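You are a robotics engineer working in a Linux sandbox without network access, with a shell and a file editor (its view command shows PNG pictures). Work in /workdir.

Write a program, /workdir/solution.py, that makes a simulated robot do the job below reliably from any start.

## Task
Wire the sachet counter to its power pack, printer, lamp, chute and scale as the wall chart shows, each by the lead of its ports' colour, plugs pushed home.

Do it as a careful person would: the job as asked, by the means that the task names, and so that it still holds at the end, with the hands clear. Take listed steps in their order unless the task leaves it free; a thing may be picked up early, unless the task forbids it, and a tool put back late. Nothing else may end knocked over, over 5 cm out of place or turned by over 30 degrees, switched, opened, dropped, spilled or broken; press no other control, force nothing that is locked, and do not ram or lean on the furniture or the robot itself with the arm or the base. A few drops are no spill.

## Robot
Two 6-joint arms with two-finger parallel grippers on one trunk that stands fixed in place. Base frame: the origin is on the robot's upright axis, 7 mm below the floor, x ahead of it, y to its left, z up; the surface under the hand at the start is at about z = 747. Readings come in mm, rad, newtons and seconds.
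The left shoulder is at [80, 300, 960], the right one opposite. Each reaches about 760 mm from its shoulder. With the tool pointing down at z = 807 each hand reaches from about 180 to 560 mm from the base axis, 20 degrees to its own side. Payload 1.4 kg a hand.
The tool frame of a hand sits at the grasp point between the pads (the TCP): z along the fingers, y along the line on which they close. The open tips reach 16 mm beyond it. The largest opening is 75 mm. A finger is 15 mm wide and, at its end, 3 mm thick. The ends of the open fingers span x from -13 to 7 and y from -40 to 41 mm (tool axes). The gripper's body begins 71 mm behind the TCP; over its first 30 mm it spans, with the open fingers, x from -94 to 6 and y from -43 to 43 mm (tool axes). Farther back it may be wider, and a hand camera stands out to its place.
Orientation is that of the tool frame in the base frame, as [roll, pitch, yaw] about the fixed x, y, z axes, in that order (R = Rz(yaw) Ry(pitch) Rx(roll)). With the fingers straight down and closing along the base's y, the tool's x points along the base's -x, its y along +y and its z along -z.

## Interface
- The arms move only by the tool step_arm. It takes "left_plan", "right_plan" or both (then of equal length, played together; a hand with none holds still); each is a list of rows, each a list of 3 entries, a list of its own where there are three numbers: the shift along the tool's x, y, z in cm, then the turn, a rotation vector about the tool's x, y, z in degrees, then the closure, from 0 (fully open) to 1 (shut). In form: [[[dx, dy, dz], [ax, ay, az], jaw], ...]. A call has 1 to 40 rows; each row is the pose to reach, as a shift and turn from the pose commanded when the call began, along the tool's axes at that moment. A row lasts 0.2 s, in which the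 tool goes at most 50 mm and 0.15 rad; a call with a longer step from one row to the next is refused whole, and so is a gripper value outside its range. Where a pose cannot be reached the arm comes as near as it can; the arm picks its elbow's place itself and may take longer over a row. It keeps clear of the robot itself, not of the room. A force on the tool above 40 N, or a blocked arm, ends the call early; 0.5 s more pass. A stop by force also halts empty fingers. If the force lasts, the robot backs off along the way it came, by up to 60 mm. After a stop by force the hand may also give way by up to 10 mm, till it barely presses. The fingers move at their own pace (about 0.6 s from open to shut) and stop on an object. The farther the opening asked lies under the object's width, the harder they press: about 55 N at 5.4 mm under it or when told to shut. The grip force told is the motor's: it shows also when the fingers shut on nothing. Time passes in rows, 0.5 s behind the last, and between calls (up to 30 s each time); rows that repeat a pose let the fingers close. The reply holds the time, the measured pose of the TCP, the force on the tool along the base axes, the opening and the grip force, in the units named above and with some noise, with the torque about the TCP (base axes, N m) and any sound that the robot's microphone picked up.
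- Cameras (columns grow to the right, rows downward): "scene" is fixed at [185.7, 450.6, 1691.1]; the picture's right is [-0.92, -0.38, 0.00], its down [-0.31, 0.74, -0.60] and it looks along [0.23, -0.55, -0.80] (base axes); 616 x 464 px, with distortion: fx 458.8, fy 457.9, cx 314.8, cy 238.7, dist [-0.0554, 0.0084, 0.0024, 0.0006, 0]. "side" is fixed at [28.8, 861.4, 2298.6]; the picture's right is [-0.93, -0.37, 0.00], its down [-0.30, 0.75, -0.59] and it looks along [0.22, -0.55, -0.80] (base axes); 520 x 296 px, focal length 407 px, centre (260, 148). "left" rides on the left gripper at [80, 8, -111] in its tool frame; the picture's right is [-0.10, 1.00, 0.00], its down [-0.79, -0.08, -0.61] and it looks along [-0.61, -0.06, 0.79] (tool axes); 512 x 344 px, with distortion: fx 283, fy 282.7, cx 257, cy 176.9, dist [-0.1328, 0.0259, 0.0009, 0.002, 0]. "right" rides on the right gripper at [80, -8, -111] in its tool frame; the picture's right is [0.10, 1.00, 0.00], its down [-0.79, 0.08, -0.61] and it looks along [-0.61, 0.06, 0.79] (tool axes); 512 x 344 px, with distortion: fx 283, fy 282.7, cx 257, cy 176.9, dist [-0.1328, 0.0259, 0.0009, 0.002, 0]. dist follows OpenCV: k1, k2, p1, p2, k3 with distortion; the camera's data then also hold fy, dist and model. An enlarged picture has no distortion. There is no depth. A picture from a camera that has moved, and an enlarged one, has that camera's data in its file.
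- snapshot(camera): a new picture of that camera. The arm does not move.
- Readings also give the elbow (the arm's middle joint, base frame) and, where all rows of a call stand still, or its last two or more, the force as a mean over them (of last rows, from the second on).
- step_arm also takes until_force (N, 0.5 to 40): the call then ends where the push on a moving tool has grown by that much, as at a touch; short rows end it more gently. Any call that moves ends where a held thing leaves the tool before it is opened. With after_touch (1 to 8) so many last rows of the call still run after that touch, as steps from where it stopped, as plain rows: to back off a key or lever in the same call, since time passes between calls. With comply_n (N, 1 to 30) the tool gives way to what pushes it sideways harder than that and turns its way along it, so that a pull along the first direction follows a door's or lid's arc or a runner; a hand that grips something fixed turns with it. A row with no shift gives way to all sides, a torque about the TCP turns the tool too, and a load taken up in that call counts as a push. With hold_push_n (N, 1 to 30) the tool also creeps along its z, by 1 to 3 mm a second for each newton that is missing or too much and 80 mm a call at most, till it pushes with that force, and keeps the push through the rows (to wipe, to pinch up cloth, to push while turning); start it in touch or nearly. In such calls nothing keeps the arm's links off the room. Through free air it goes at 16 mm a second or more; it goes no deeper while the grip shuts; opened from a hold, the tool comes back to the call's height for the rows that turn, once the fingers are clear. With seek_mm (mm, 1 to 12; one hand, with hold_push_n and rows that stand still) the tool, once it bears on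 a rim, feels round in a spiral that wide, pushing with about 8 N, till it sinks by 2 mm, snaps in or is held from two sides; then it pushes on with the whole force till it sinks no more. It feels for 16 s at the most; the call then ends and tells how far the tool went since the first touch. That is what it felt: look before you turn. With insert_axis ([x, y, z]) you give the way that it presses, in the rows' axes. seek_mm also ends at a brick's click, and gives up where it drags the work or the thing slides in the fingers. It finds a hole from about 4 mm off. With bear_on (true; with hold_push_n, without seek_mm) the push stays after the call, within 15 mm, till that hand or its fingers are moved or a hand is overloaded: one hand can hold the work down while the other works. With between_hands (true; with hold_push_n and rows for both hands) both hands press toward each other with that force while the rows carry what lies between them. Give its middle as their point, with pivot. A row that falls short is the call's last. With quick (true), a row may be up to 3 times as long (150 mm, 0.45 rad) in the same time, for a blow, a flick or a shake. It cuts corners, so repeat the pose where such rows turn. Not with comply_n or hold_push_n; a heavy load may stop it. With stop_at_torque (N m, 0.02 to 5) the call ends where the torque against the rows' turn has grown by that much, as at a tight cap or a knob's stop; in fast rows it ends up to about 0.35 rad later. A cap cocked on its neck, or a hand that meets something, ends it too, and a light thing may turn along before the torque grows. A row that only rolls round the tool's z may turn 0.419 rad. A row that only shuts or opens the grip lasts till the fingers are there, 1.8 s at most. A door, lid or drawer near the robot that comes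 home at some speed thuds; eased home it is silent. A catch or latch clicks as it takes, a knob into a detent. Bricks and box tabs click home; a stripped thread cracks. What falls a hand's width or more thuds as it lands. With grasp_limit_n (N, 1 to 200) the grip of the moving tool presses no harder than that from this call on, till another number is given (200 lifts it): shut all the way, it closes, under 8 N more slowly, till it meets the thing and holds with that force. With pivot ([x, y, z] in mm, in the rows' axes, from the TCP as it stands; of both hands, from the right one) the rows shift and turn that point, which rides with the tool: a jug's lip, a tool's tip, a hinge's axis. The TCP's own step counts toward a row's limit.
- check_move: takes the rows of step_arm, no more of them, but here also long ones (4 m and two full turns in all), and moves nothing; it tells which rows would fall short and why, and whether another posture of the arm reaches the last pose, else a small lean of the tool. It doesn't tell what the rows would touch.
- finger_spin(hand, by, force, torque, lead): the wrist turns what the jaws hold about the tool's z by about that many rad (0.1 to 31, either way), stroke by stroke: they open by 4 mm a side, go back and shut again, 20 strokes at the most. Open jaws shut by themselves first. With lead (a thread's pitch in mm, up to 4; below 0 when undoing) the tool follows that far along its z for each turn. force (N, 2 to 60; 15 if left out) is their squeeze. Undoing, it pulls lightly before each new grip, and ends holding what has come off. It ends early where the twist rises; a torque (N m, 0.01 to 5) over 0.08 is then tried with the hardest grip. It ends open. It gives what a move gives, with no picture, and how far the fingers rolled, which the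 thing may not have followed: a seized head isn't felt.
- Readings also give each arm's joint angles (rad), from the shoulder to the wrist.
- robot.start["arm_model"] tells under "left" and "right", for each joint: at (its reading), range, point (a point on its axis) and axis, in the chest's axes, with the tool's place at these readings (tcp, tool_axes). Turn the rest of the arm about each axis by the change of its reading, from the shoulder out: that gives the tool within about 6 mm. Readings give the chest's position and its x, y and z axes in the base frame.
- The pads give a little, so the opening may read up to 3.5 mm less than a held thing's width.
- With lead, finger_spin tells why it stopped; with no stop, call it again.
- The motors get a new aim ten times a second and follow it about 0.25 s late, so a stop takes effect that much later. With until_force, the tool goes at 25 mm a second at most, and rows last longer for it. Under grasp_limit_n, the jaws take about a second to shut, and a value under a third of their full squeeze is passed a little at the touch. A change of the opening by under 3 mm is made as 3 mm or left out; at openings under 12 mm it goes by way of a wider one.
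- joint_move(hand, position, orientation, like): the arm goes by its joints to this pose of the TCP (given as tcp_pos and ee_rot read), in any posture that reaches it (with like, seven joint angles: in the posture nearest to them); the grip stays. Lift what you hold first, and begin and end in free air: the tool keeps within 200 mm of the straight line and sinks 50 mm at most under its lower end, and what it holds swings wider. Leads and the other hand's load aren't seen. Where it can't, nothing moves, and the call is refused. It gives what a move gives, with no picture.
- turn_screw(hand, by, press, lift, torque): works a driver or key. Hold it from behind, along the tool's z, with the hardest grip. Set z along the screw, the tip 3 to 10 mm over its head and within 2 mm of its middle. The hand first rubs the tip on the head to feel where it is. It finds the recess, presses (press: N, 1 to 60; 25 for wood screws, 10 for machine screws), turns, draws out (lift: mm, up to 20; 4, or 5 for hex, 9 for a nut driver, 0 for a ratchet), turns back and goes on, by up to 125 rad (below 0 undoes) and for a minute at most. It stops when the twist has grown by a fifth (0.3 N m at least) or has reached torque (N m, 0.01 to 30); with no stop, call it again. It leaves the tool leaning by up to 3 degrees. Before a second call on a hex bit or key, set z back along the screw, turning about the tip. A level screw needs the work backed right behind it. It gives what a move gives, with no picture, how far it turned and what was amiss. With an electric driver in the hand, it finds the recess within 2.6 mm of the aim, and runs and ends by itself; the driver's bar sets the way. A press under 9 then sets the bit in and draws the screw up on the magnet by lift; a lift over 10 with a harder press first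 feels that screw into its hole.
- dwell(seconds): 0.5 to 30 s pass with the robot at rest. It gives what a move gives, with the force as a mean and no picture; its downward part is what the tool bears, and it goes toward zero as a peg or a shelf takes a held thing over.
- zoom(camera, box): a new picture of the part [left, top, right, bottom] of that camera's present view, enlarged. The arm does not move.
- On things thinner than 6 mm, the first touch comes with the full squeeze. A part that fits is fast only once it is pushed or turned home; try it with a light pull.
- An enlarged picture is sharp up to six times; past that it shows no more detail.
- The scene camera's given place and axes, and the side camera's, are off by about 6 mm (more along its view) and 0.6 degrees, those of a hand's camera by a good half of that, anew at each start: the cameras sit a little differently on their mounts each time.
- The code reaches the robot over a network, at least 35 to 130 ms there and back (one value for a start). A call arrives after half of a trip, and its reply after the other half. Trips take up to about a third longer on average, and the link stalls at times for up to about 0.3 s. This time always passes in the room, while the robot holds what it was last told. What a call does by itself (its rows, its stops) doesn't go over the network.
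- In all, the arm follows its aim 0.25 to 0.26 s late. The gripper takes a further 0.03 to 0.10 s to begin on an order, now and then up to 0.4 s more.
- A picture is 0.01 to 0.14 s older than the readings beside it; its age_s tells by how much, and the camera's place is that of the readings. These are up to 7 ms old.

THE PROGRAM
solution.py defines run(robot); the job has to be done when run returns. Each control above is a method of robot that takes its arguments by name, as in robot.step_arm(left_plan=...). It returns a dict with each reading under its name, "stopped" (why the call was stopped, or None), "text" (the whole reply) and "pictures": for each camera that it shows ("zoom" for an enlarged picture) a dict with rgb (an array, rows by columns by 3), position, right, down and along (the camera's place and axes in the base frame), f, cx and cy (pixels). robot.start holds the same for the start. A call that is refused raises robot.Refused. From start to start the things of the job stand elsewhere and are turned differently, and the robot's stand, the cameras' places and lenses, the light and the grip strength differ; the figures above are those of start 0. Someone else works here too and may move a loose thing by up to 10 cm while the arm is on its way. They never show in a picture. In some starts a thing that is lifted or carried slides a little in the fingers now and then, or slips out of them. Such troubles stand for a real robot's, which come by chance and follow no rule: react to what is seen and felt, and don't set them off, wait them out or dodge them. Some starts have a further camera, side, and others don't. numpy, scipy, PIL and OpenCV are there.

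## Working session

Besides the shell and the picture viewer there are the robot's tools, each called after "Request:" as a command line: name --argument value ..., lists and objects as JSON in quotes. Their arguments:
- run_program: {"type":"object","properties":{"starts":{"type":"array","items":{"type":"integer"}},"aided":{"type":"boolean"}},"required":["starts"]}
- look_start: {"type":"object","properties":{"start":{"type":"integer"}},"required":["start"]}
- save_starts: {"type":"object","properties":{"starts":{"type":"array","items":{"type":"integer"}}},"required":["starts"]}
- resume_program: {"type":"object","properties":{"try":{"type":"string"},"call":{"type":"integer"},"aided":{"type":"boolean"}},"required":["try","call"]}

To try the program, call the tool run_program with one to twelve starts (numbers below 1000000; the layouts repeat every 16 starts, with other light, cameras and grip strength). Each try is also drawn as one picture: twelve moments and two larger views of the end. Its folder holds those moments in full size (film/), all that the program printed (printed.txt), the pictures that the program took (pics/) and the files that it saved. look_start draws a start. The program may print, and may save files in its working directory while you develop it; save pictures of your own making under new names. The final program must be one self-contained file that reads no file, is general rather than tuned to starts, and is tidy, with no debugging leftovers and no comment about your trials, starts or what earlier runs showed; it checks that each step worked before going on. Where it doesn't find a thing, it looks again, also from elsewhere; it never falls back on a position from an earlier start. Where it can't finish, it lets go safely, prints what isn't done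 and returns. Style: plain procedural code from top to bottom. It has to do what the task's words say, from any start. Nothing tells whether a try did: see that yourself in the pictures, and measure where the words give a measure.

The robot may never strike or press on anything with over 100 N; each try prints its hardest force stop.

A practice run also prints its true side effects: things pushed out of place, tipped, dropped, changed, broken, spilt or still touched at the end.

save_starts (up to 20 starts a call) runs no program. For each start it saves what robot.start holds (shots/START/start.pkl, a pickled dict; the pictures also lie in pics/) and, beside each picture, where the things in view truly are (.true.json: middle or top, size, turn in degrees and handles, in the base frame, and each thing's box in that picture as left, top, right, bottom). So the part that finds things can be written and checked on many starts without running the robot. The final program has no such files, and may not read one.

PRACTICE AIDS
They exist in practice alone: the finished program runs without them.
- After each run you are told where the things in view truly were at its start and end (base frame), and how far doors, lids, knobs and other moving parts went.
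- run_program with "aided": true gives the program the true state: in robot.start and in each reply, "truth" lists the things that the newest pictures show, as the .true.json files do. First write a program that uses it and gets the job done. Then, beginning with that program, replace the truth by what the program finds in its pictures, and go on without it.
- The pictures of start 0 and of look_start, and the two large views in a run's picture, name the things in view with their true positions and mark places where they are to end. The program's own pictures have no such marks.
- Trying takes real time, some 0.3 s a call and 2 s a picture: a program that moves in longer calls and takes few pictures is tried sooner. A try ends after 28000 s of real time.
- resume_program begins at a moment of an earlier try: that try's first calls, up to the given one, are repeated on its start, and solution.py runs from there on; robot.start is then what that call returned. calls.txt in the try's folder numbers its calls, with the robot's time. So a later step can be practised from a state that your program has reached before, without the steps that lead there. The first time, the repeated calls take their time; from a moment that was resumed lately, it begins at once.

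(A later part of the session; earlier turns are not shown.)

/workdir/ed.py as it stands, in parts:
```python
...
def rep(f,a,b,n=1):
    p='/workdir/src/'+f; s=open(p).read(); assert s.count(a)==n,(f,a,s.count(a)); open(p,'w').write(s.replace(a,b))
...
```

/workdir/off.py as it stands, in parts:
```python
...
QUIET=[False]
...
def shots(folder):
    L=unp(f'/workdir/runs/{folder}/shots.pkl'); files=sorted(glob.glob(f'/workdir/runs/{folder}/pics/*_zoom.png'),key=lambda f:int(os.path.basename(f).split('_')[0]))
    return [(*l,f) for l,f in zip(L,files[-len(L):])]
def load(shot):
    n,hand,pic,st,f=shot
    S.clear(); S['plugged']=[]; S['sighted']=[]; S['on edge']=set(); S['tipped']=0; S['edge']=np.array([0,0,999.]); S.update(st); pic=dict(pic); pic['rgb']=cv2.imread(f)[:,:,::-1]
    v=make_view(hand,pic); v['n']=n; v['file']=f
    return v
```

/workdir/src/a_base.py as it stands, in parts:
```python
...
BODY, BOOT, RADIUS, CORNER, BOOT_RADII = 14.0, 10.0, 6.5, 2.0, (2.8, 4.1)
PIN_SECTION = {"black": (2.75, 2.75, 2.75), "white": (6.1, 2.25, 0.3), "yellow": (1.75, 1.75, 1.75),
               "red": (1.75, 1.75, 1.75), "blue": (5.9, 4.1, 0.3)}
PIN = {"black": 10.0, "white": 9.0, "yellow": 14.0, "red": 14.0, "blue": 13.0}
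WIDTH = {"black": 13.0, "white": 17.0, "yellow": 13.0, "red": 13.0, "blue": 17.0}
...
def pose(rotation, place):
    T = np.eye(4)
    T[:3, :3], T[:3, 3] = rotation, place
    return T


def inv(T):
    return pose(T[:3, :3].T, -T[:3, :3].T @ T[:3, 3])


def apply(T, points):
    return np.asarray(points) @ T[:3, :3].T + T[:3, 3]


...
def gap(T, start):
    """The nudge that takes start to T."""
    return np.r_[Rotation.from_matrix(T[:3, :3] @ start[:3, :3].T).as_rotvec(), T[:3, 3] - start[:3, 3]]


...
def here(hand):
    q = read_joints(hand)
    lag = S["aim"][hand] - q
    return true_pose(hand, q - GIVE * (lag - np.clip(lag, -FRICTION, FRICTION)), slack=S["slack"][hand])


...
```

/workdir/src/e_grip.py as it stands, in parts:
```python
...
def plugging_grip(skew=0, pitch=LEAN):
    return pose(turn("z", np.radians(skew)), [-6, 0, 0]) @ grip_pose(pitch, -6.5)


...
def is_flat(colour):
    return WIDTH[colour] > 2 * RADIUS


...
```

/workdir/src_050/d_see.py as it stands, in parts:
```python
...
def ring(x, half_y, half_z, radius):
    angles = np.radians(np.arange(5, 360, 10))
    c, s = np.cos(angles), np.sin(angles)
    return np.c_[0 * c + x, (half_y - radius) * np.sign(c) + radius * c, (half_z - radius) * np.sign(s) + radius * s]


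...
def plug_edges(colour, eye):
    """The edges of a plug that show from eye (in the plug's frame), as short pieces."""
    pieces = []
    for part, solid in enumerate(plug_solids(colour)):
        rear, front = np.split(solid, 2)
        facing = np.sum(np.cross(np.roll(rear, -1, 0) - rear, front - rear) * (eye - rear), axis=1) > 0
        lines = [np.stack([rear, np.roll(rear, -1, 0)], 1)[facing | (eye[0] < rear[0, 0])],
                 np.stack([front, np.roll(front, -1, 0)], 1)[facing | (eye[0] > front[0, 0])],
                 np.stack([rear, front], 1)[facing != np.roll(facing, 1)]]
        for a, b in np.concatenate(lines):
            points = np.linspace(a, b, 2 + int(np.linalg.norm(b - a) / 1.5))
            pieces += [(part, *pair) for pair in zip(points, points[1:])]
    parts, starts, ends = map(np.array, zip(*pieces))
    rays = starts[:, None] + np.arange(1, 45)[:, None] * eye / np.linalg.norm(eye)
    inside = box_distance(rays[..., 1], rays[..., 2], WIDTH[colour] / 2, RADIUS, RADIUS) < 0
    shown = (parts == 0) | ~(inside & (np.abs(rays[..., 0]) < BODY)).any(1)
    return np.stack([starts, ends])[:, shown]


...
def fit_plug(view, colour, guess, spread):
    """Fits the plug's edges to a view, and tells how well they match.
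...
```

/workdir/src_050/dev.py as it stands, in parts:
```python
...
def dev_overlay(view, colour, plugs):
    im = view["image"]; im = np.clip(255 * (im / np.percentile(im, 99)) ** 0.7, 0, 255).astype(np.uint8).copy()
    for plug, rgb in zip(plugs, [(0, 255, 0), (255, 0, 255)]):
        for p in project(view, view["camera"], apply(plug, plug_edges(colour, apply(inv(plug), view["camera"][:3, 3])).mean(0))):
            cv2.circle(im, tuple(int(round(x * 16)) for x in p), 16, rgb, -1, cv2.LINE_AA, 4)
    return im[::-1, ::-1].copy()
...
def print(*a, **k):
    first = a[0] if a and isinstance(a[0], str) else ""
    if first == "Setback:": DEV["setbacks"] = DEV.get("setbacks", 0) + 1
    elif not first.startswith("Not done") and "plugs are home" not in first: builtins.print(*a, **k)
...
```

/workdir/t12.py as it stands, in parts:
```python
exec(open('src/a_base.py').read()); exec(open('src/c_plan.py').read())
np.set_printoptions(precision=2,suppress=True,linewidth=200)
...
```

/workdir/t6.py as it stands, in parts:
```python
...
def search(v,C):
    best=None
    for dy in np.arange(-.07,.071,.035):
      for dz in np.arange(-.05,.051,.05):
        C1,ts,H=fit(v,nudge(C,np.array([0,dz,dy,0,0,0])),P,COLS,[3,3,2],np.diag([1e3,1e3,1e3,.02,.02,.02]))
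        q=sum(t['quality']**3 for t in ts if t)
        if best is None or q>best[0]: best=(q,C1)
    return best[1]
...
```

```bash
cd /workdir; cat src/b_cal.py | sed -n 1,130p; cat off.py res.sh res2.sh
```

```text
# ---------------------------------------------------------------- pictures

def project(view, camera, points):
    local = (np.asarray(points) - camera[:3, 3]) @ camera[:3, :3]
    return view["centre"] + view["f"] * local[..., :2] / np.maximum(local[..., 2:], 1.0)


def sample(image, pixels):
    pixels = np.clip(pixels, -1e4, 1e4).astype(np.float32)
    if pixels.ndim == 2:
        return cv2.remap(image, pixels[None], None, cv2.INTER_LINEAR)[0]
    return cv2.remap(image, pixels, None, cv2.INTER_LINEAR)


def disc(radius):
    return cv2.getStructuringElement(cv2.MORPH_ELLIPSE, (2 * int(radius) + 1,) * 2)


def cover(view, camera, solids, margin):
    """A mask of the pixels that lie within margin of any of these convex solids."""
    mask = np.zeros(view["image"].shape[:2], np.uint8)
    for points in solids:
        depth = (np.asarray(points) - camera[:3, 3]) @ camera[:3, 2]
        if depth.min() > 10:
            hull = cv2.convexHull(np.round(project(view, camera, points)).astype(np.int32))
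            cv2.fillConvexPoly(mask, hull, 1)
            cv2.polylines(mask, [hull], True, 1, 1 + int(2 * margin * view["f"] / depth.mean()))
    return mask


def finger_solids(opening):
    solids = [[[x, s * (opening / 2 + y), z] for z, front, thick in pair for x in (front, 6.5) for y in (0, thick)]
              for s in (-1, 1) for pair in zip(FINGER, FINGER[1:])]
    return solids + [list(itertools.product((-94, 6.5), (-45, 45), (-64, -100)))]


def look(hand, box=WIDE):
    """A picture from the hand's camera, with the camera's place in the bench frame."""
    picture = S["robot"].zoom(camera=hand, box=[int(edge) for edge in box])["pictures"]["zoom"]
    dev_picture(hand, picture)  # DEV
    return make_view(hand, picture)


def given_camera(picture):
    u, _, vt = np.linalg.svd(np.array([picture["right"], picture["down"], picture["along"]]).T)
    return pose(u @ vt, picture["position"])


def make_view(hand, picture):
    view = {"hand": hand, "image": picture["rgb"].astype(np.float32), "f": picture["f"],
            "centre": np.array([picture["cx"], picture["cy"]]), "slack": S["slack"][hand],
            "q": inverse(hand, given_camera(picture) @ inv(S["given mount"][hand]))}
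    view["camera"] = view_camera(view, S["cal"])
    fingers = cover(view, camera_mount(hand), finger_solids(S["reply"][hand + "_width"]), 1.2)
    view["free"] = (1 - fingers).astype(np.float32)
    return view


def view_camera(view, cal):
    return true_pose(view["hand"], view["q"], cal, view["slack"]) @ camera_mount(view["hand"], cal)


def look_at(hand, point, reach):
    """An enlarged picture that shows at least reach mm around a bench-frame point."""
    lens = S["lens"][hand]
    local = apply(inv(here(hand) @ camera_mount(hand)), point)
    ray = local[:2] / max(local[2], 1.0)
    middle = np.array([lens["cx"], lens["cy"]]) + lens["f"] * ray * (1 + lens["dist"][0] * min(ray @ ray, 1.0))
    size = np.array(lens["rgb"].shape[1::-1])
    half = size * min(0.5, lens["f"] * reach / max(local[2], 1.0) / size[1])
    middle = np.clip(middle, half, size - half)
    return look(hand, np.r_[middle - half, middle + half])


def colourness(image, colour):
    """A measure that is higher on things of this colour than around them."""
    r, g, b = np.moveaxis(image + 8, -1, 0)
    mean = (r + g + b) / 3
    if colour == "white":
        return np.log(np.minimum(np.minimum(r, g), b))
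    if colour == "black":
        return -np.log(np.maximum(np.maximum(r, g), b))
    return {"red": r - g, "blue": b - (r + 2 * g) / 3, "yellow": np.minimum(r, g) - b}[colour] / mean


# ---------------------------------------------------------------- calibration

def find_finger_tips(view, brightness, mount, opening):
    y, z = np.meshgrid(np.arange(-20, 20, 0.125), np.arange(-32, 28, 0.125))
    ky, kz = np.meshgrid(np.arange(-40, 41) * 0.125, np.arange(-40, 41) * 0.125)
    inside = ((np.abs(ky) < 0.5) & (kz < -0.9)).astype(np.uint8)
    outside = ((np.abs(np.hypot(ky, kz + 1) - 3.2) < 0.3) & (kz > -1.5)).astype(np.uint8)
    tips = []
    for s in (-1, 1):
        grid = np.dstack([0 * y + FINGER_TIP[0], s * (opening / 2 + FINGER_TIP[1] + y), FINGER_TIP[2] + z])
        pixels = project(view, mount, grid)
        patch = cv2.GaussianBlur(sample(brightness, pixels), (0, 0), 1.2)
        light, dark = cv2.erode(patch, outside, borderValue=0), cv2.dilate(patch, inside, borderValue=255)
        at = np.unravel_index(np.argmax(light - dark), patch.shape)
        if light[at] < 1.3 * dark[at]:
            return None
        tip = (np.abs(y - y[at]) < 2.5) & (np.abs(z - z[at]) < 2.2) & (patch < (light[at] + dark[at]) / 2)
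        end = np.nonzero(tip.sum(1) >= 5)[0].max()
        tips.append(pixels[end, round(np.nonzero(tip[end - 5:end])[1].mean())])
    return np.array(tips)


def calibrate_mount(hand):
    """Finds how the camera sits on the hand from where it sees the open fingertips."""
    given, pictures = S["given mount"][hand], []
    S["opening"][hand] = OPEN
    for y, pitch in ((300, 5), (220, 0), (260, 50), (330, 60), (180, 10)):
        goal = inverse(hand, tool(0, pitch, [280 + pitch, y * SIDE[hand], 950 + pitch]))
        play(hand, between(hand, S["aim"][hand], goal) + [goal])
        view = look(hand, (130, 62, 382, 232))
        pictures.append(view["image"].max(2) / np.percentile(view["image"], 80) * 120)
        opening = S["reply"][hand + "_width"]
        tips = find_finger_tips(view, np.max(pictures, 0), given, opening) if len(pictures) > 1 else None
        if tips is not None:
            points = [[FINGER_TIP[0], s * (opening / 2 + FINGER_TIP[1]), FINGER_TIP[2]] for s in (-1, 1)]
            fit = least_squares(lambda x: np.r_[3 * (project(view, nudge(given, x), points) - tips).ravel(),
                                                x / [0.004, 0.004, 0.004, 4, 4, 4]], np.zeros(6), x_scale="jac")
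            dev_print("mount", hand, fit.x, fit.cost)  # DEV
            if fit.cost < 15:
                S["mount"][hand] = nudge(given, fit.x)
                return
    raise Trouble("the %s camera does not show its fingertips" % hand)


def port_place(port, cal=None):
# offline helpers
import glob,pickle,sys,os
os.environ["OMP_NUM_THREADS"]=os.environ["OPENBLAS_NUM_THREADS"]="1"
os.system("rm -f /workdir/v/m.png")
for f in sorted(glob.glob('/workdir/src/[a-g]_*.py'))+['/workdir/src/dev.py']: exec(open(f).read())
from mont import mont
QUIET=[False]
def dev_print(*a):
    if not QUIET[0]: print(*[round(float(x),2) if isinstance(x,(float,np.floating)) else x for x in a])
def dev_save(*a): pass
def unp(path):
    L=[]
    with open(path,'rb') as f:
        try:
            while True: L.append(pickle.load(f))
        except EOFError: pass
    return L
def shots(folder):
    L=unp(f'/workdir/runs/{folder}/shots.pkl'); files=sorted(glob.glob(f'/workdir/runs/{folder}/pics/*_zoom.png'),key=lambda f:int(os.path.basename(f).split('_')[0]))
    return [(*l,f) for l,f in zip(L,files[-len(L):])]
def load(shot):
    n,hand,pic,st,f=shot
    S.clear(); S['plugged']=[]; S['sighted']=[]; S['on edge']=set(); S['tipped']=0; S['edge']=np.array([0,0,999.]); S.update(st); pic=dict(pic); pic['rgb']=cv2.imread(f)[:,:,::-1]
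    v=make_view(hand,pic); v['n']=n; v['file']=f
    return v
#!/bin/bash
# res.sh folder n moves "python statements": build a solution that resumes
cat src/[a-f]_*.py src/dev.py > solution.py
cat >> solution.py <<F
def run(robot):
    dev_resume(robot, "$1", $2)
    $4
    for _ in range($3):
        if len(S["plugged"]) < 10: attempt(do_next_move)
    dev_end([])
F
#!/bin/bash
# res2.sh folder reffolder picnumber moves "statements": resume a run that has no log (state from cache/s63_START.pkl)
s=${1#*start}
python3 - <<E
import glob,os
ns=sorted(int(os.path.basename(f).split('_')[0]) for f in glob.glob('runs/$1/pics/*_zoom.png'))
calls=[l.split()[0] for l in open('runs/$1/calls.txt') if 'zoom' in l]
print('resume at call',int(calls[ns.index($3)])-1,len(ns),len(calls))
E
cat src/[a-f]_*.py src/dev.py > solution.py
cat >> solution.py <<G
def run(robot):
    S.clear(); S.update(pickle.load(open("/workdir/cache/s63_$s.pkl", "rb"))); S["robot"] = robot; S["reply"] = robot.start
    S["lens"] = pickle.load(open("/workdir/runs/$2/lens.pkl", "rb"))
    for hand in SIDE: reset_aim(hand)
    $5
    for _ in range($4):
        if len(S["plugged"]) < 10: attempt(do_next_move)
    dev_end([])
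G
```

```bash
cd /workdir; cat > t72.py <<'E'
import pickle,numpy as np
R=pickle.load(open('cache/held.pkl','rb'))
fs=sorted({r[0] for r in R})
for f in fs:
    print(f[4:].ljust(10),*['%s:%s'%(c[:3],','.join('%4.1f%s'%(r[4][2][1][1],'*' if r[3] is None else ' ') for r in R if r[0]==f and r[2]==c).ljust(12)) for c in ['black','white','yellow','red','blue']])
for c in ['black','white','yellow','red','blue']:
    Q=[r for r in R if r[2]==c]
    print(c,len(Q),'fail',sum(r[3] is None for r in Q),'depth %.1f %.1f'%(np.mean([r[3] for r in Q if r[3] is not None]),np.std([r[3] for r in Q if r[3] is not None])))
    for k in range(3): print('   ',np.round(np.mean([r[4][k][0] for r in Q]),2),np.mean([r[4][k][1] for r in Q],0).round(1),np.std([r[4][k][1] for r in Q],0).round(1))
E
python3 t72.py; python3 - <<'E'
import json,glob
for s in range(100,106):
    f=glob.glob(f'/workdir/shots/{s}/pics/*scene*.true.json')[0]
    T=json.load(open(f))
    T=T if isinstance(T,list) else T.get('things',T)
    print(s,[(t['name'][:3],t['size']) for t in T if 'plug' in t['name']][::2])
E
```

```text
start2996  bla: 3.1 , 0.6   whi: 5.3*, 4.8   yel: 1.1 , 0.5   red: 1.4 , 1.8   blu: 5.2 , 7.1  
start2997  bla: 3.5*, 1.7   whi: 6.5*, 4.8   yel: 0.7 , 0.6   red: 5.2 , 2.7   blu: 3.7 , 5.4  
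start2998  bla:-0.3 , 0.9   whi: 9.0 , 9.3*  yel: 0.3 , 3.8   red: 3.4 , 2.1   blu: 7.0 , 8.4  
start2999  bla: 1.4 ,-0.0   whi: 6.3 , 6.6   yel: 1.5 , 1.6   red: 0.6*,-4.5   blu: 2.7 , 6.3  
start3000  bla: 3.2 ,-0.0   whi: 6.6 , 6.1   yel:-0.1 , 2.7   red: 0.7 , 1.6   blu: 6.2 , 8.5  
start3003  bla: 0.8 , 1.9   whi: 4.3 , 8.8*, 1.0* yel: 2.8 , 0.2   red: 2.5 ,-1.0   blu: 6.7 , 8.3  
start3004  bla:-0.8 , 1.0   whi: 9.1 , 5.2   yel:-0.1 ,-0.8   red: 3.0 , 1.9   blu: 6.7 , 4.9  
start3005  bla: 0.3 , 2.1   whi: 5.4 , 6.7*  yel: 3.7 , 2.1   red:-2.7 , 1.1   blu: 5.6        
start3008  bla: 3.7 , 0.8   whi: 3.4 ,10.1*  yel: 2.2 , 1.3   red:-0.7*, 0.3 , 2.4  blu: 6.8 , 7.5  
start3009  bla: 1.6 , 1.3   whi: 6.3 , 8.1   yel: 0.7 , 0.4   red: 0.3 , 3.6   blu: 7.1 , 4.9  
start3015  bla: 1.3 , 0.8   whi: 6.8 , 4.3   yel: 0.5 ,-1.5   red:-0.2 , 1.3   blu: 7.2 , 9.3  
start3019  bla:-0.4 , 2.0   whi: 7.1*,10.1   yel: 1.7 , 0.0   red: 1.6 , 5.6   blu: 6.2*, 4.2*, 8.4*
start3005  bla: 1.2*, 0.1   whi: 5.1*, 6.6 , 6.0  yel: 4.0 , 3.6*  red:-5.2*, 2.2   blu:12.7*, 9.9* 
start3021  bla: 1.3*, 2.4*, 2.4  whi: 6.7 , 5.5   yel: 2.5 , 1.9   red: 0.4 , 3.3   blu: 4.4 , 8.3  
start3023  bla: 0.6 , 1.7   whi: 5.3 , 4.7   yel: 0.3 , 3.2   red: 2.5 , 1.4   blu: 6.9 , 3.0  
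start3028  bla: 2.9 , 2.8   whi: 7.3*, 3.5   yel: 1.6 , 1.4*  red: 1.3 , 1.2   blu: 6.3 , 7.5  
start3029  bla: 2.1*, 0.7   whi: 5.7*, 9.4*  yel: 1.7 , 0.3   red: 6.4*,-0.4   blu: 5.7 , 5.1  
start3030  bla:-0.3 , 0.6   whi: 9.9*, 8.1   yel:-0.8 , 1.7   red: 4.0 , 1.8   blu: 6.7 , 8.1  
start3031  bla: 0.7 , 1.5   whi: 5.5 , 6.8   yel: 0.3*, 0.6   red:-0.7 ,-1.0   blu: 7.0 , 8.5  
start3032  bla: 4.7 , 4.2*  whi: 7.7 , 4.3   yel: 0.3 , 2.5   red: 0.8 , 2.0   blu: 7.1 , 8.0  
start3035  bla: 2.8 , 1.7   whi: 6.1 , 9.8*  yel: 1.3 , 0.0   red: 1.0 , 0.7   blu: 7.3*, 7.6  
start3037  bla: 0.6*, 1.0   whi: 4.5*, 3.8   yel: 1.8 , 2.9   red:-0.4 , 1.8   blu: 9.9*, 9.6* 
start3047  bla: 0.4 , 0.1   whi: 4.1*, 6.4*, 2.6  yel: 0.3 , 1.7   red: 0.8 , 1.8   blu: 9.5*,11.9* 
start3051  bla: 0.7 , 1.3   whi: 4.4*, 5.7*, 6.1  yel: 1.6 ,-1.0   red: 1.6 , 2.9   blu: 4.8*, 8.6* 
start4004  bla:             whi: 6.4*        yel:             red:             blu:            
start215   bla:             whi:             yel:             red:             blu:13.1*       
start3005  bla:             whi:             yel: 3.8         red:             blu: 6.2        
start43    bla:             whi:             yel:             red:             blu: 9.2*       
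black 49 fail 7 depth -0.4 1.1
    1.23 [-0.4  0.1  0. ] [0.4 0.6 0.3]
    1.24 [-0.4  0.1  0. ] [0.4 1.  0.3]
    1.18 [-0.6  1.4 -0.3] [0.5 1.2 0.3]
white 53 fail 20 depth 0.5 1.3
    0.94 [0.  1.1 0.7] [2.8 0.6 0.9]
    1.01 [-0.4  2.4  0.4] [3.3 1.3 1. ]
    1.0 [-0.7  6.2 -0.5] [2.6 2.  0.9]
yellow 49 fail 3 depth -1.3 0.8
    1.38 [-0.3 -0.   0.1] [1.  0.6 0.3]
    1.39 [-0.2 -0.1  0.1] [1.4 0.9 0.4]
    1.32 [-0.5  1.3 -0.2] [1.1 1.3 0.3]
red 49 fail 4 depth -1.3 1.1
    1.36 [0.2 0.  0.1] [1.  0.9 0.5]
    1.41 [0.2 0.1 0.1] [1.  1.8 0.4]
    1.35 [ 0.   1.3 -0.2] [1.  2.1 0.4]
blue 51 fail 14 depth 0.1 2.2
    0.93 [0.5 1.4 0.4] [1.8 0.7 1. ]
    1.1 [0.3 4.1 0. ] [2.4 1.4 1.4]
    1.16 [ 0.1  7.2 -0.8] [2.1 2.2 1.3]
100 [('bla', [13.0, 13.0, 48.0]), ('whi', [17.0, 13.0, 47.0]), ('yel', [13.0, 13.0, 52.0]), ('red', [13.0, 13.0, 52.0]), ('blu', [17.0, 13.0, 51.0])]
101 [('bla', [13.0, 13.0, 48.0]), ('whi', [17.0, 13.0, 47.0]), ('yel', [13.0, 13.0, 52.0]), ('red', [13.0, 13.0, 52.0]), ('blu', [17.0, 13.0, 51.0])]
102 [('bla', [13.0, 13.0, 48.0]), ('whi', [17.0, 13.0, 47.0]), ('yel', [13.0, 13.0, 52.0]), ('red', [13.0, 13.0, 52.0]), ('blu', [17.0, 13.0, 51.0])]
103 [('bla', [13.0, 13.0, 48.0]), ('whi', [17.0, 13.0, 47.0]), ('yel', [13.0, 13.0, 52.0]), ('red', [13.0, 13.0, 52.0]), ('blu', [17.0, 13.0, 51.0])]
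104 [('bla', [13.0, 13.0, 48.0]), ('whi', [17.0, 13.0, 47.0]), ('yel', [13.0, 13.0, 52.0]), ('red', [13.0, 13.0, 52.0]), ('blu', [17.0, 13.0, 51.0])]
105 [('bla', [13.0, 13.0, 48.0]), ('whi', [17.0, 13.0, 47.0]), ('yel', [13.0, 13.0, 52.0]), ('red', [13.0, 13.0, 52.0]), ('blu', [17.0, 13.0, 51.0])]
```

```bash
cd /workdir; cat > t73.py <<'E'
exec(open('off.py').read())
import re
QUIET[0]=True
def dev_fit(*a): pass
# collect the held views once
out=[]
for f in [os.path.basename(d) for d in sorted(glob.glob('runs/048_*')+glob.glob('runs/041_*'))]+['057_start4004','058_start215','060_start3005','061_start43']:
    lines=open(f'runs/{f}/log.txt').read().split('\n'); sh={s[0]:s for s in shots(f)}; colour=None
    for i,l in enumerate(lines):
        m=re.search(r'MOVE \w+ (\w+)',l)
        if m: colour=m[1]; first=True
        if ' shut ' in l: along=float(l.split()[-1])
        if '  held' in l and first:
            first=False
            if colour not in ('white','blue'): continue
            n=int(l.split('|')[1].split(']')[0]); s=sh[n]; v=load(s); hand=s[1]
            depth=None
            for j in range(i+1,len(lines)):
                if '  held' in lines[j] or 'MOVE' in lines[j]: break
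                if 'snap' in lines[j]: depth=float(re.search(r'push \d+ \[ *(\S+)',lines[j+1])[1])-PIN[colour] if 'push' in lines[j+1] else 0; break
            nominal=here(hand)@inv(plugging_grip())@pose(np.eye(3),[along,0,0])
            v['image']=v['image'].astype(np.uint8); del v['free']
            out.append((f,n,colour,depth,nominal,v))
pickle.dump(out,open('cache/heldviews.pkl','wb')); print(len(out))
E
python3 t73.py; cat > t74.py <<'E'
exec(open('off.py').read())
QUIET[0]=True
def dev_fit(*a): pass
V=pickle.load(open('cache/heldviews.pkl','rb')); ims=[]
for f,n,c,d,nom,v in [x for x in V if x[2]=='blue' and x[3] is not None][:2]+[x for x in V if x[2]=='white' and x[3] is not None][2:3]:
    v['image']=v['image'].astype(np.float32)
    a=fit_plug(v,c,nom,[1.5,3,0.8,1,0.5,1.5])[0]; b=fit_plug(v,c,nom@pose(np.eye(3),[8,0,0]),[1.5,3,0.8,3,0.5,1.5])[0]
    ims.append(np.hstack([dev_overlay(v,c,p) for p in ([],[a],[b])]))
cv2.imwrite('v/m.png',np.vstack(ims)[:,:,::-1]); print(ims[0].shape)
E
python3 t74.py
```

```text
104
(346, 1536, 3)
```

View /workdir/v/m.png

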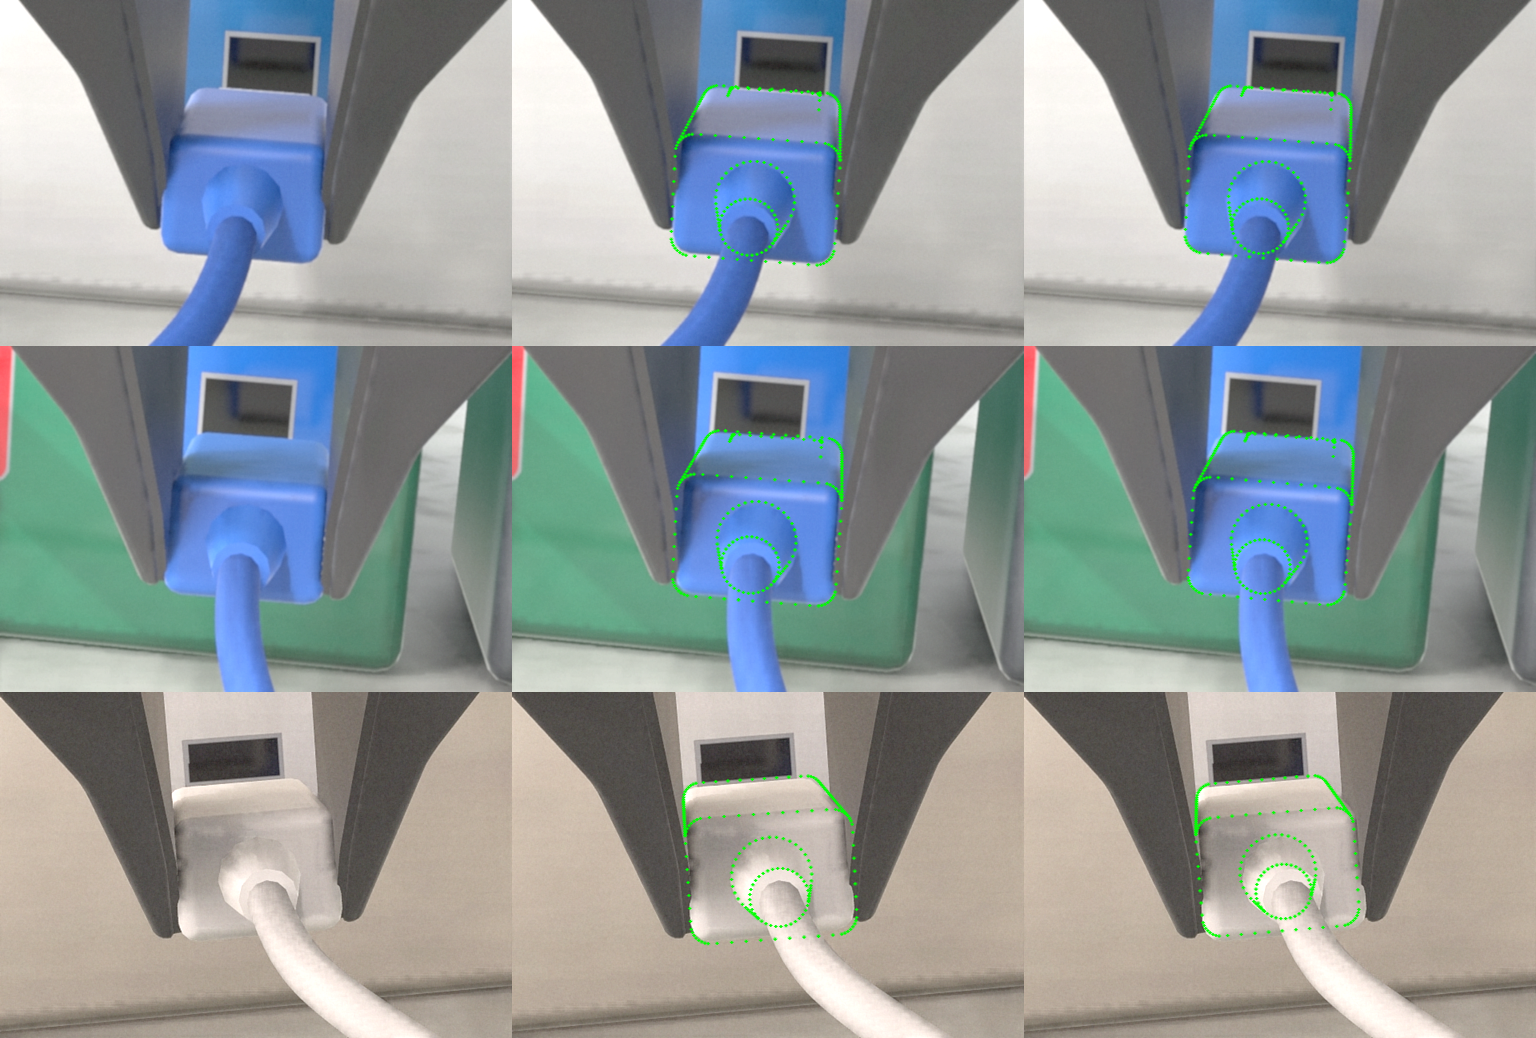

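```bash
cd /workdir; cat > t75.py <<'E'
exec(open('off.py').read())
from multiprocessing import Pool
QUIET[0]=True
def dev_fit(*a): pass
V=pickle.load(open('cache/heldviews.pkl','rb'))
P=[0]*7
def plug_solids(colour):
    rear,front,dw,dh,corner,thin,thick=P
    section=(WIDTH[colour]/2-dw,RADIUS-dh,corner)
    return [np.r_[ring(-BODY+rear,*section),ring(BODY-front,*section)],
            np.r_[ring(-BODY-BOOT,thin,thin,thin),ring(-BODY,thick,thick,thick)],
            np.r_[ring(BODY,*PIN_SECTION[colour]),ring(BODY+PIN[colour]-1,*PIN_SECTION[colour])]]
def work(a):
    P[:]=a[0]; f,n,c,d,nom,v=V[a[1]]; v=dict(v,image=v['image'].astype(np.float32))
    p,m=fit_plug(v,c,nom,[1.5,3,0.8,float(os.environ.get('SX',3)),0.5,1.5])
    return np.r_[m,gap(inv(nom)@p,np.eye(4))*[57,57,57,1,1,1],np.nan if d is None else d]
if __name__=='__main__':
  with Pool(2) as pool:
    for p in eval(sys.argv[1]):
        R=np.array(pool.map(work,[(p,i) for i in range(len(V))]))
        for c in ('white','blue'):
            Q=R[[x[2]==c for x in V]]; ok=~np.isnan(Q[:,7])
            print(p,c,'m %.3f'%Q[:,0].mean(),'pitch,x,z',Q[:,[2,4,6]].mean(0).round(1),'sd',Q[:,[2,4,6]].std(0).round(1),'x+depth %.1f %.1f'%((Q[ok,4]+Q[ok,7]).mean(),(Q[ok,4]+Q[ok,7]).std()),flush=True)
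E
time python3 t75.py "[(0,0,0,0,2,2.8,4.1),(1,1,0,0,2,2.8,4.1),(1.5,1.5,0,0,2,2.8,4.1),(2,2,0,0,2,2.8,4.1),(1.5,1.5,0.2,0.2,2,2.8,4.1),(1.5,1.5,0.2,0.2,1.5,2.8,4.1),(1.5,1.5,0.2,0.2,2.5,2.8,4.1)]"
```

```text
(0, 0, 0, 0, 2, 2.8, 4.1) white m 1.022 pitch,x,z [-0.1  3.7 -0. ] sd [2.8 1.9 0.8] x+depth 4.0 1.5
(0, 0, 0, 0, 2, 2.8, 4.1) blue m 1.136 pitch,x,z [ 0.3  5.7 -0.4] sd [2.  1.8 1.3] x+depth 5.4 2.4
(1, 1, 0, 0, 2, 2.8, 4.1) white m 1.092 pitch,x,z [ 0.3  2.8 -0. ] sd [2.3 1.9 0.8] x+depth 2.8 1.2
(1, 1, 0, 0, 2, 2.8, 4.1) blue m 1.191 pitch,x,z [ 0.2  3.9 -0.1] sd [2.  1.9 1.1] x+depth 3.4 2.5
(1.5, 1.5, 0, 0, 2, 2.8, 4.1) white m 1.106 pitch,x,z [0.3 2.1 0.1] sd [2.4 1.8 0.7] x+depth 2.2 1.1
(1.5, 1.5, 0, 0, 2, 2.8, 4.1) blue m 1.200 pitch,x,z [ 0.2  3.1 -0. ] sd [1.9 1.9 1.1] x+depth 2.6 2.5
(2, 2, 0, 0, 2, 2.8, 4.1) white m 1.080 pitch,x,z [0.2 1.6 0.2] sd [2.5 1.5 0.6] x+depth 1.8 1.2
(2, 2, 0, 0, 2, 2.8, 4.1) blue m 1.178 pitch,x,z [0.2 2.4 0.1] sd [1.9 2.  1.1] x+depth 1.9 2.7
(1.5, 1.5, 0.2, 0.2, 2, 2.8, 4.1) white m 1.088 pitch,x,z [0.3 0.1 0.6] sd [2.3 1.7 0.6] x+depth 0.1 1.3
(1.5, 1.5, 0.2, 0.2, 2, 2.8, 4.1) blue m 1.179 pitch,x,z [0.4 0.5 0.6] sd [1.9 1.9 1.1] x+depth 0.1 2.5
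(1.5, 1.5, 0.2, 0.2, 1.5, 2.8, 4.1) white m 1.066 pitch,x,z [0.2 0.7 0.5] sd [2.5 1.9 0.6] x+depth 0.8 1.3
(1.5, 1.5, 0.2, 0.2, 1.5, 2.8, 4.1) blue m 1.170 pitch,x,z [0.3 1.2 0.4] sd [1.5 2.  0.9] x+depth 0.8 2.8
(1.5, 1.5, 0.2, 0.2, 2.5, 2.8, 4.1) white m 1.065 pitch,x,z [ 0.3 -0.2  0.7] sd [2.4 1.9 0.6] x+depth -0.3 1.5
(1.5, 1.5, 0.2, 0.2, 2.5, 2.8, 4.1) blue m 1.131 pitch,x,z [ 0.3 -0.1  0.6] sd [1.5 1.9 0.7] x+depth -0.5 2.4
real	2m4.974s
user	3m49.280s
sys	0m13.457s
```

```bash
cd /workdir; python3 t75.py "[(1.5,1,0.1,0.1,1.8,2.8,4.1),(1.5,2,0.1,0.1,1.8,2.8,4.1),(1.5,1.5,0.1,0.1,1.8,2.8,4.1),(1.5,1.5,0.1,0.1,1.8,3.0,4.1),(1.5,1.5,0.1,0.1,1.8,2.8,3.9),(1.5,1.5,0.1,0.1,1.8,2.8,4.3),(1.5,1.5,0.3,0.1,1.8,2.8,4.1),(1.5,1.5,0.0,0.2,1.8,2.8,4.1),(1.1,1.5,0.1,0.1,1.8,2.8,4.1)]"
```

```text
(1.5, 1, 0.1, 0.1, 1.8, 2.8, 4.1) white m 1.099 pitch,x,z [0.4 1.4 0.3] sd [2.4 1.8 0.7] x+depth 1.5 1.1
(1.5, 1, 0.1, 0.1, 1.8, 2.8, 4.1) blue m 1.213 pitch,x,z [0.2 2.1 0.2] sd [1.6 2.  1. ] x+depth 1.6 2.4
(1.5, 2, 0.1, 0.1, 1.8, 2.8, 4.1) white m 1.092 pitch,x,z [0.1 1.2 0.4] sd [2.5 1.8 0.7] x+depth 1.3 1.1
(1.5, 2, 0.1, 0.1, 1.8, 2.8, 4.1) blue m 1.177 pitch,x,z [0.3 2.  0.3] sd [1.9 2.  1.1] x+depth 1.5 2.5
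(1.5, 1.5, 0.1, 0.1, 1.8, 2.8, 4.1) white m 1.095 pitch,x,z [0.2 1.3 0.3] sd [2.4 1.9 0.7] x+depth 1.3 1.3
(1.5, 1.5, 0.1, 0.1, 1.8, 2.8, 4.1) blue m 1.199 pitch,x,z [0.3 2.  0.3] sd [1.9 1.9 1.1] x+depth 1.5 2.4
(1.5, 1.5, 0.1, 0.1, 1.8, 3.0, 4.1) white m 1.054 pitch,x,z [-0.1  1.8  0.3] sd [2.  1.9 0.8] x+depth 1.9 1.4
(1.5, 1.5, 0.1, 0.1, 1.8, 3.0, 4.1) blue m 1.168 pitch,x,z [0.3 2.2 0.2] sd [1.9 1.9 1.1] x+depth 1.7 2.4
(1.5, 1.5, 0.1, 0.1, 1.8, 2.8, 3.9) white m 1.040 pitch,x,z [0.2 1.2 0.4] sd [2.3 1.6 0.7] x+depth 1.4 1.3
(1.5, 1.5, 0.1, 0.1, 1.8, 2.8, 3.9) blue m 1.118 pitch,x,z [0.4 1.8 0.3] sd [1.9 1.9 1.1] x+depth 1.3 2.5
(1.5, 1.5, 0.1, 0.1, 1.8, 2.8, 4.3) white m 1.061 pitch,x,z [-0.   2.   0.1] sd [2.5 1.9 0.7] x+depth 2.1 1.3
(1.5, 1.5, 0.1, 0.1, 1.8, 2.8, 4.3) blue m 1.174 pitch,x,z [0.1 2.7 0. ] sd [1.6 1.9 1. ] x+depth 2.2 2.3
(1.5, 1.5, 0.3, 0.1, 1.8, 2.8, 4.1) white m 1.094 pitch,x,z [0.3 0.7 0.5] sd [2.3 2.1 0.6] x+depth 0.7 1.4
(1.5, 1.5, 0.3, 0.1, 1.8, 2.8, 4.1) blue m 1.250 pitch,x,z [0.4 1.3 0.4] sd [1.9 2.1 1.1] x+depth 0.8 2.5
(1.5, 1.5, 0.0, 0.2, 1.8, 2.8, 4.1) white m 1.056 pitch,x,z [0.1 1.3 0.3] sd [2.5 1.4 0.7] x+depth 1.5 1.2
(1.5, 1.5, 0.0, 0.2, 1.8, 2.8, 4.1) blue m 1.108 pitch,x,z [0.2 1.5 0.4] sd [1.6 1.7 0.9] x+depth 1.1 2.6
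(1.1, 1.5, 0.1, 0.1, 1.8, 2.8, 4.1) white m 1.101 pitch,x,z [0.2 1.7 0.3] sd [2.4 1.9 0.7] x+depth 1.7 1.2
(1.1, 1.5, 0.1, 0.1, 1.8, 2.8, 4.1) blue m 1.175 pitch,x,z [0.2 2.6 0.1] sd [1.6 2.  1. ] x+depth 2.2 2.5
```

```bash
cd /workdir; cp -r src src_061; python3 - <<'E'
from ed import *
rep('d_see.py','''    """The edges of a plug that show from eye (in the plug's frame), as short pieces."""
    pieces = []
    for part, solid in enumerate(plug_solids(colour)):
''','''    """The edges of a plug that show from eye (in the plug's frame), as short pieces."""
    pieces, solids = [], plug_solids(colour)
    solids[0] *= 1 - ROUNDING * is_flat(colour) * eye[0] ** 2 / (eye @ eye)
    for part, solid in enumerate(solids):
''')
rep('a_base.py','''PIN_SECTION = {''','''ROUNDING = np.array([0.11, 0.025, 0.0])  # how much smaller a flat plug's rounded body looks from behind
PIN_SECTION = {''')
E
cat > t76.py <<'E'
exec(open('off.py').read())
from multiprocessing import Pool
QUIET[0]=True
def dev_fit(*a): pass
V=pickle.load(open('cache/heldviews.pkl','rb')); R0=ROUNDING.copy()
def work(i):
    f,n,c,d,nom,v=V[i]; v=dict(v,image=v['image'].astype(np.float32)); out=[]
    for r,sp in ((0,[1.5,3,0.8,1,0.5,1.5]),(1,[1.5,3,0.8,1.5,0.5,1.5])):
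        ROUNDING[:]=R0*r
        p,m=fit_plug(v,c,nom,sp)
        if m<0.8: p,m=max((p,m),fit_plug(v,c,nom,2*np.array(sp)),key=lambda f:f[1])
        out.append(np.r_[m,gap(inv(nom)@p,np.eye(4))*[57,57,57,1,1,1],apply(inv(nom)@p,[BODY+PIN[c],0,0])[1:]])
    return out
with Pool(2) as pool: R=np.array(pool.map(work,range(len(V))))
np.set_printoptions(precision=1)
for x,r in zip(V,R):
    if x[3] is None or np.abs(r[0,7:]-r[1,7:]).max()>0.6: print(x[0][4:],x[1],x[2][:3],x[3] and round(x[3],1),'%.2f %.2f'%tuple(r[:,0]),r[0,1:5],r[1,1:5],'dtip',r[1,7:]-r[0,7:])
print(R.mean(0)); print(R.std(0))
E
python3 t76.py
```

```text
start2996 193 whi None 0.86 0.92 [-0.7 -7.3 -1.   2.9] [-0.6  0.  -0.2  2. ] dtip [ 0.6 -4.6]
start2996 352 whi 0.7 0.92 1.11 [ 0.5  0.6 -0.2  1.2] [ 0.3 -0.7 -0.1 -0.3] dtip [0.1 0.8]
start2997 219 whi None 0.82 1.02 [ 0.8  1.1 -0.2  0.6] [1.  0.3 0.2 1.1] dtip [0.2 0.3]
start2997 330 whi 1.1 1.11 1.21 [-0.1 -2.6  0.1  1.2] [-0.2  0.1  0.1  0. ] dtip [ 0.  -1.8]
start2998 667 whi None 0.91 1.16 [ 0.9 -3.1 -0.3  1.5] [ 0.1 -0.7 -0.2  2.7] dtip [ 0.1 -2.3]
start2999 407 whi 0.5 0.97 1.04 [ 1.2 -2.2 -0.   1.6] [ 0.6 -2.8  0.2  0. ] dtip [0.2 0.7]
start3000 595 blu -2.2 0.92 0.94 [0.  0.  0.9 4. ] [-0.5 -0.2  0.6  1.2] dtip [-0.5  0.7]
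start3000 842 whi -1.4 0.87 1.09 [ 0.   2.6 -1.   1.8] [ 0.3  1.  -0.4  1.4] dtip [0.2 0.7]
start3003 442 whi None 0.92 1.18 [ 0.2  2.  -1.3  3.8] [-0.   0.3 -0.3  3.4] dtip [0.  0.7]
start3003 506 whi None 1.34 1.39 [ 0.3 -4.3 -0.3  0.2] [ 0.1  0.7  0.2 -1.4] dtip [ 0.3 -3.1]
start3003 798 blu 3.6 0.84 0.92 [0.2 0.4 0.2 1. ] [-0.2 -0.6 -0.   0.6] dtip [-0.8  0.3]
start3004 745 whi 1.7 1.00 1.23 [ 0.1 -1.3 -0.6  1.3] [-0.2  4.2  0.   0.5] dtip [ 0.4 -3.4]
start3005 163 whi 0.0 0.79 0.83 [ 1.7 -2.8 -0.2  2.3] [ 0.7 -2.9 -0.2 -0.3] dtip [0.1 0.8]
start3005 250 whi None 0.83 0.96 [ 2.  -2.9 -0.7  1. ] [ 0.1  0.1 -0.7  3.7] dtip [-0.1 -3.1]
start3008 927 whi None 1.00 1.04 [-0.3 -6.7 -1.1  1.8] [-0.4  0.9  0.1  2.8] dtip [ 0.7 -5.4]
start3009 433 whi 0.4 1.03 1.38 [ 0.8 -2.6 -0.5  1.5] [ 0.  -0.7 -0.3  2. ] dtip [ 0.1 -1.7]
start3019 294 whi None 0.91 0.86 [ 0.6 -0.3 -0.3  0.6] [ 0.6 -0.9 -0.3  0.4] dtip [0.  0.4]
start3019 690 blu None 0.92 1.40 [-1.   1.9 -0.5  2.2] [-0.4  1.1  0.2  1.9] dtip [0.5 0.4]
start3019 802 blu None 1.14 1.32 [-0.4  0.6 -0.2  1.4] [-0.4  0.2  0.2 -0.2] dtip [0.2 0.4]
start3019 907 blu None 0.92 1.06 [-0.6  0.2  0.4  5.1] [ 0.  -0.1  0.5  1.6] dtip [-0.3  0.8]
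start3005 221 whi None 0.87 1.00 [ 0.8 -3.5 -0.5  1.2] [ 0.6 -0.5 -0.1  0.4] dtip [ 0.4 -2.2]
start3005 321 whi -0.8 0.74 0.85 [ 1.9 -2.4  0.8  1.2] [ 0.5 -0.  -0.1  1.1] dtip [-0.7 -1.9]
start3005 375 whi 1.1 0.88 1.06 [-0.  -0.3 -0.3  1.3] [-0.1 -1.7  0.   0.5] dtip [-0.1  0.7]
start3005 639 blu None 0.84 1.10 [-0.4  1.1  1.1  1. ] [-0.   0.7  1.5  2.7] dtip [ 0.5 -0.2]
start3005 700 blu None 0.83 0.96 [-0.1  0.8 -0.1  4. ] [-0.4  0.2  0.7  2.1] dtip [-0.   0.6]
start3021 198 whi 0.8 0.76 0.84 [-1.7 -2.4 -0.4  3.4] [-1.1 -2.5 -0.3  0.1] dtip [0.2 0.9]
start3021 249 whi 1.0 0.89 0.99 [-0.3 -0.7 -0.3  0.9] [-0.2 -2.1  0.   0.1] dtip [0.2 0.7]
start3021 854 blu 2.0 0.95 1.12 [-0.1  0.3  0.3  5.1] [-0.3  0.3  0.4  1.3] dtip [-0.1  0.8]
start3023 456 whi 0.5 1.15 1.33 [ 0.3  1.5 -0.5  2.1] [ 0.4  0.4 -0.   0.3] dtip [0.3 0.8]
start3028 155 whi None 0.83 1.01 [ 0.8 -2.  -0.4  1.3] [-0.7  0.1 -0.   2.7] dtip [ 0.3 -2. ]
start3028 233 whi 2.1 1.16 1.28 [0.3 2.  0.1 1.7] [ 0.2  1.   0.3 -0.2] dtip [0.2 0.8]
start3029 224 whi None 0.95 1.22 [ 0.3 -4.  -0.6  1.6] [ 0.   0.6 -0.1  0.6] dtip [ 0.3 -3.2]
start3029 335 whi None 0.87 1.07 [-0.2 -1.  -0.2  1.7] [-0.4  0.5  0.2  2.9] dtip [ 0.3 -1.6]
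start3029 438 blu 0.5 0.94 1.30 [-1.   2.5 -0.3  1.4] [-0.6  2.3  0.4  2.2] dtip [ 0.8 -0.3]
start3029 493 blu 0.3 0.98 1.09 [0.  0.1 0.  1. ] [-0.4  0.1  1.1 -0.4] dtip [0.8 0.4]
start3030 663 whi None 0.70 0.85 [-0.6  1.  -1.1  2.2] [-0.4 -0.1 -0.6  4.9] dtip [ 0.2 -0.1]
start3031 345 whi 0.9 1.04 1.09 [ 0.7 -1.8  0.3  1.7] [ 1.2 -2.   0.2 -0.3] dtip [0.1 0.7]
start3031 1049 blu 3.4 0.97 1.17 [ 0.4  0.2 -0.3  5.5] [ 0.4 -0.1  0.3  2. ] dtip [0.1 0.8]
start3032 778 whi 0.5 1.12 1.26 [ 0.4  2.4 -0.4  2. ] [ 0.3  1.3 -0.1  0. ] dtip [0.3 0.9]
start3035 361 whi 0.9 1.13 1.25 [ 0.   2.4 -0.5  0.3] [-0.4  5.  -0.5 -0.5] dtip [ 0.1 -1.7]
start3035 447 whi None 0.98 1.22 [-0.2 -3.1 -0.1  1.2] [-0.3  1.6  0.5  2.4] dtip [ 0.3 -3.6]
start3035 612 blu None 0.86 1.40 [-1.   1.3 -0.1  1.7] [-0.4  0.4 -0.1  2.7] dtip [0.  0.3]
start3035 1092 blu 0.0 0.92 1.10 [ 0.5 -0.6 -0.7  4.5] [ 0.1 -0.5  0.5  0.7] dtip [0.8 0.7]
start3037 244 whi None 0.90 1.13 [-0.2 -3.6 -0.4  1. ] [-0.1 -0.4  0.2  0. ] dtip [ 0.4 -2.3]
start3037 339 whi 0.5 1.24 1.27 [-0.1  0.5  0.2  1.4] [-0.1 -0.1  0.2 -0.7] dtip [0.  0.6]
start3037 530 blu None 0.98 1.00 [-0.4  0.5  0.4  0.8] [-0.4 -0.1  0.3  3.2] dtip [ 0.1 -0.3]
start3037 622 blu None 0.86 0.90 [ 0.6 -0.8  1.1  0.1] [ 0.9 -2.9  1.4  1.2] dtip [0.  0.6]
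start3047 465 whi None 1.00 0.99 [ 0.8 -2.3 -0.2  1.1] [ 0.7 -2.9 -0.2 -0.9] dtip [0.1 0.8]
start3047 646 whi None 0.89 0.99 [ 0.3 -1.9 -0.3  3.4] [ 0.6  1.1 -0.1  1.4] dtip [ 0.2 -1.7]
start3047 708 whi 0.4 1.04 0.99 [ 0.3 -1.  -0.4  0.6] [ 0.2 -2.3 -0.5 -1. ] dtip [0.  0.9]
start3047 882 blu None 0.96 1.18 [-0.2 -2.   0.1  1. ] [0.1 0.2 0.4 2.5] dtip [ 0.6 -2.3]
start3047 1075 blu None 0.91 0.87 [ 0.3 -0.4  0.5  0.9] [ 0.3 -0.8  0.9  3.9] dtip [ 0.5 -0.3]
start3051 297 whi None 1.04 0.95 [-0.4 -1.2 -0.3 -0.8] [ 0.1  2.3  0.4 -1.6] dtip [ 0.6 -2.4]
start3051 404 whi None 0.89 0.98 [ 1.   1.5 -0.3  0.7] [-0.3  1.1 -0.1  0.1] dtip [0.1 0.5]
start3051 648 whi 0.3 1.03 1.30 [-0.4  1.6 -0.8  1.1] [0.1 0.  0.  0.1] dtip [0.3 0.8]
start3051 735 blu None 1.15 1.45 [-0.2  0.9  0.4  1.5] [-0.4  0.1  0.1  0.5] dtip [-0.2  0.5]
start3051 859 blu None 0.83 1.10 [-0.2  0.   0.5  1.5] [ 0.5 -0.7  0.5  1.7] dtip [0.3 0.2]
start4004 96 whi None 0.72 1.01 [ 0.4  4.4 -0.2 -0.2] [ 1.1  0.6 -0.3 -0.3] dtip [0.1 3.2]
start215 1021 blu None 0.88 1.16 [ 0.3 -6.2  0.8  1.5] [ 0.1  0.4 -0.   3.6] dtip [ 0.1 -5.7]
start43 772 blu None 0.76 1.08 [ 0.2 -6.2  0.5  2.8] [ 0.8  0.9 -0.1  2.5] dtip [-0.5 -5.3]
[[ 1.   0.   0.1 -0.1  1.7  0.1  0.6  0.   0.5]
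 [ 1.2  0.   0.4  0.2  1.2  0.1  0.4  0.2  0.2]]
[[0.1 0.6 2.7 0.5 1.2 0.3 1.2 0.4 1.7]
 [0.2 0.5 2.1 0.4 1.3 0.3 1.  0.3 1. ]]
```

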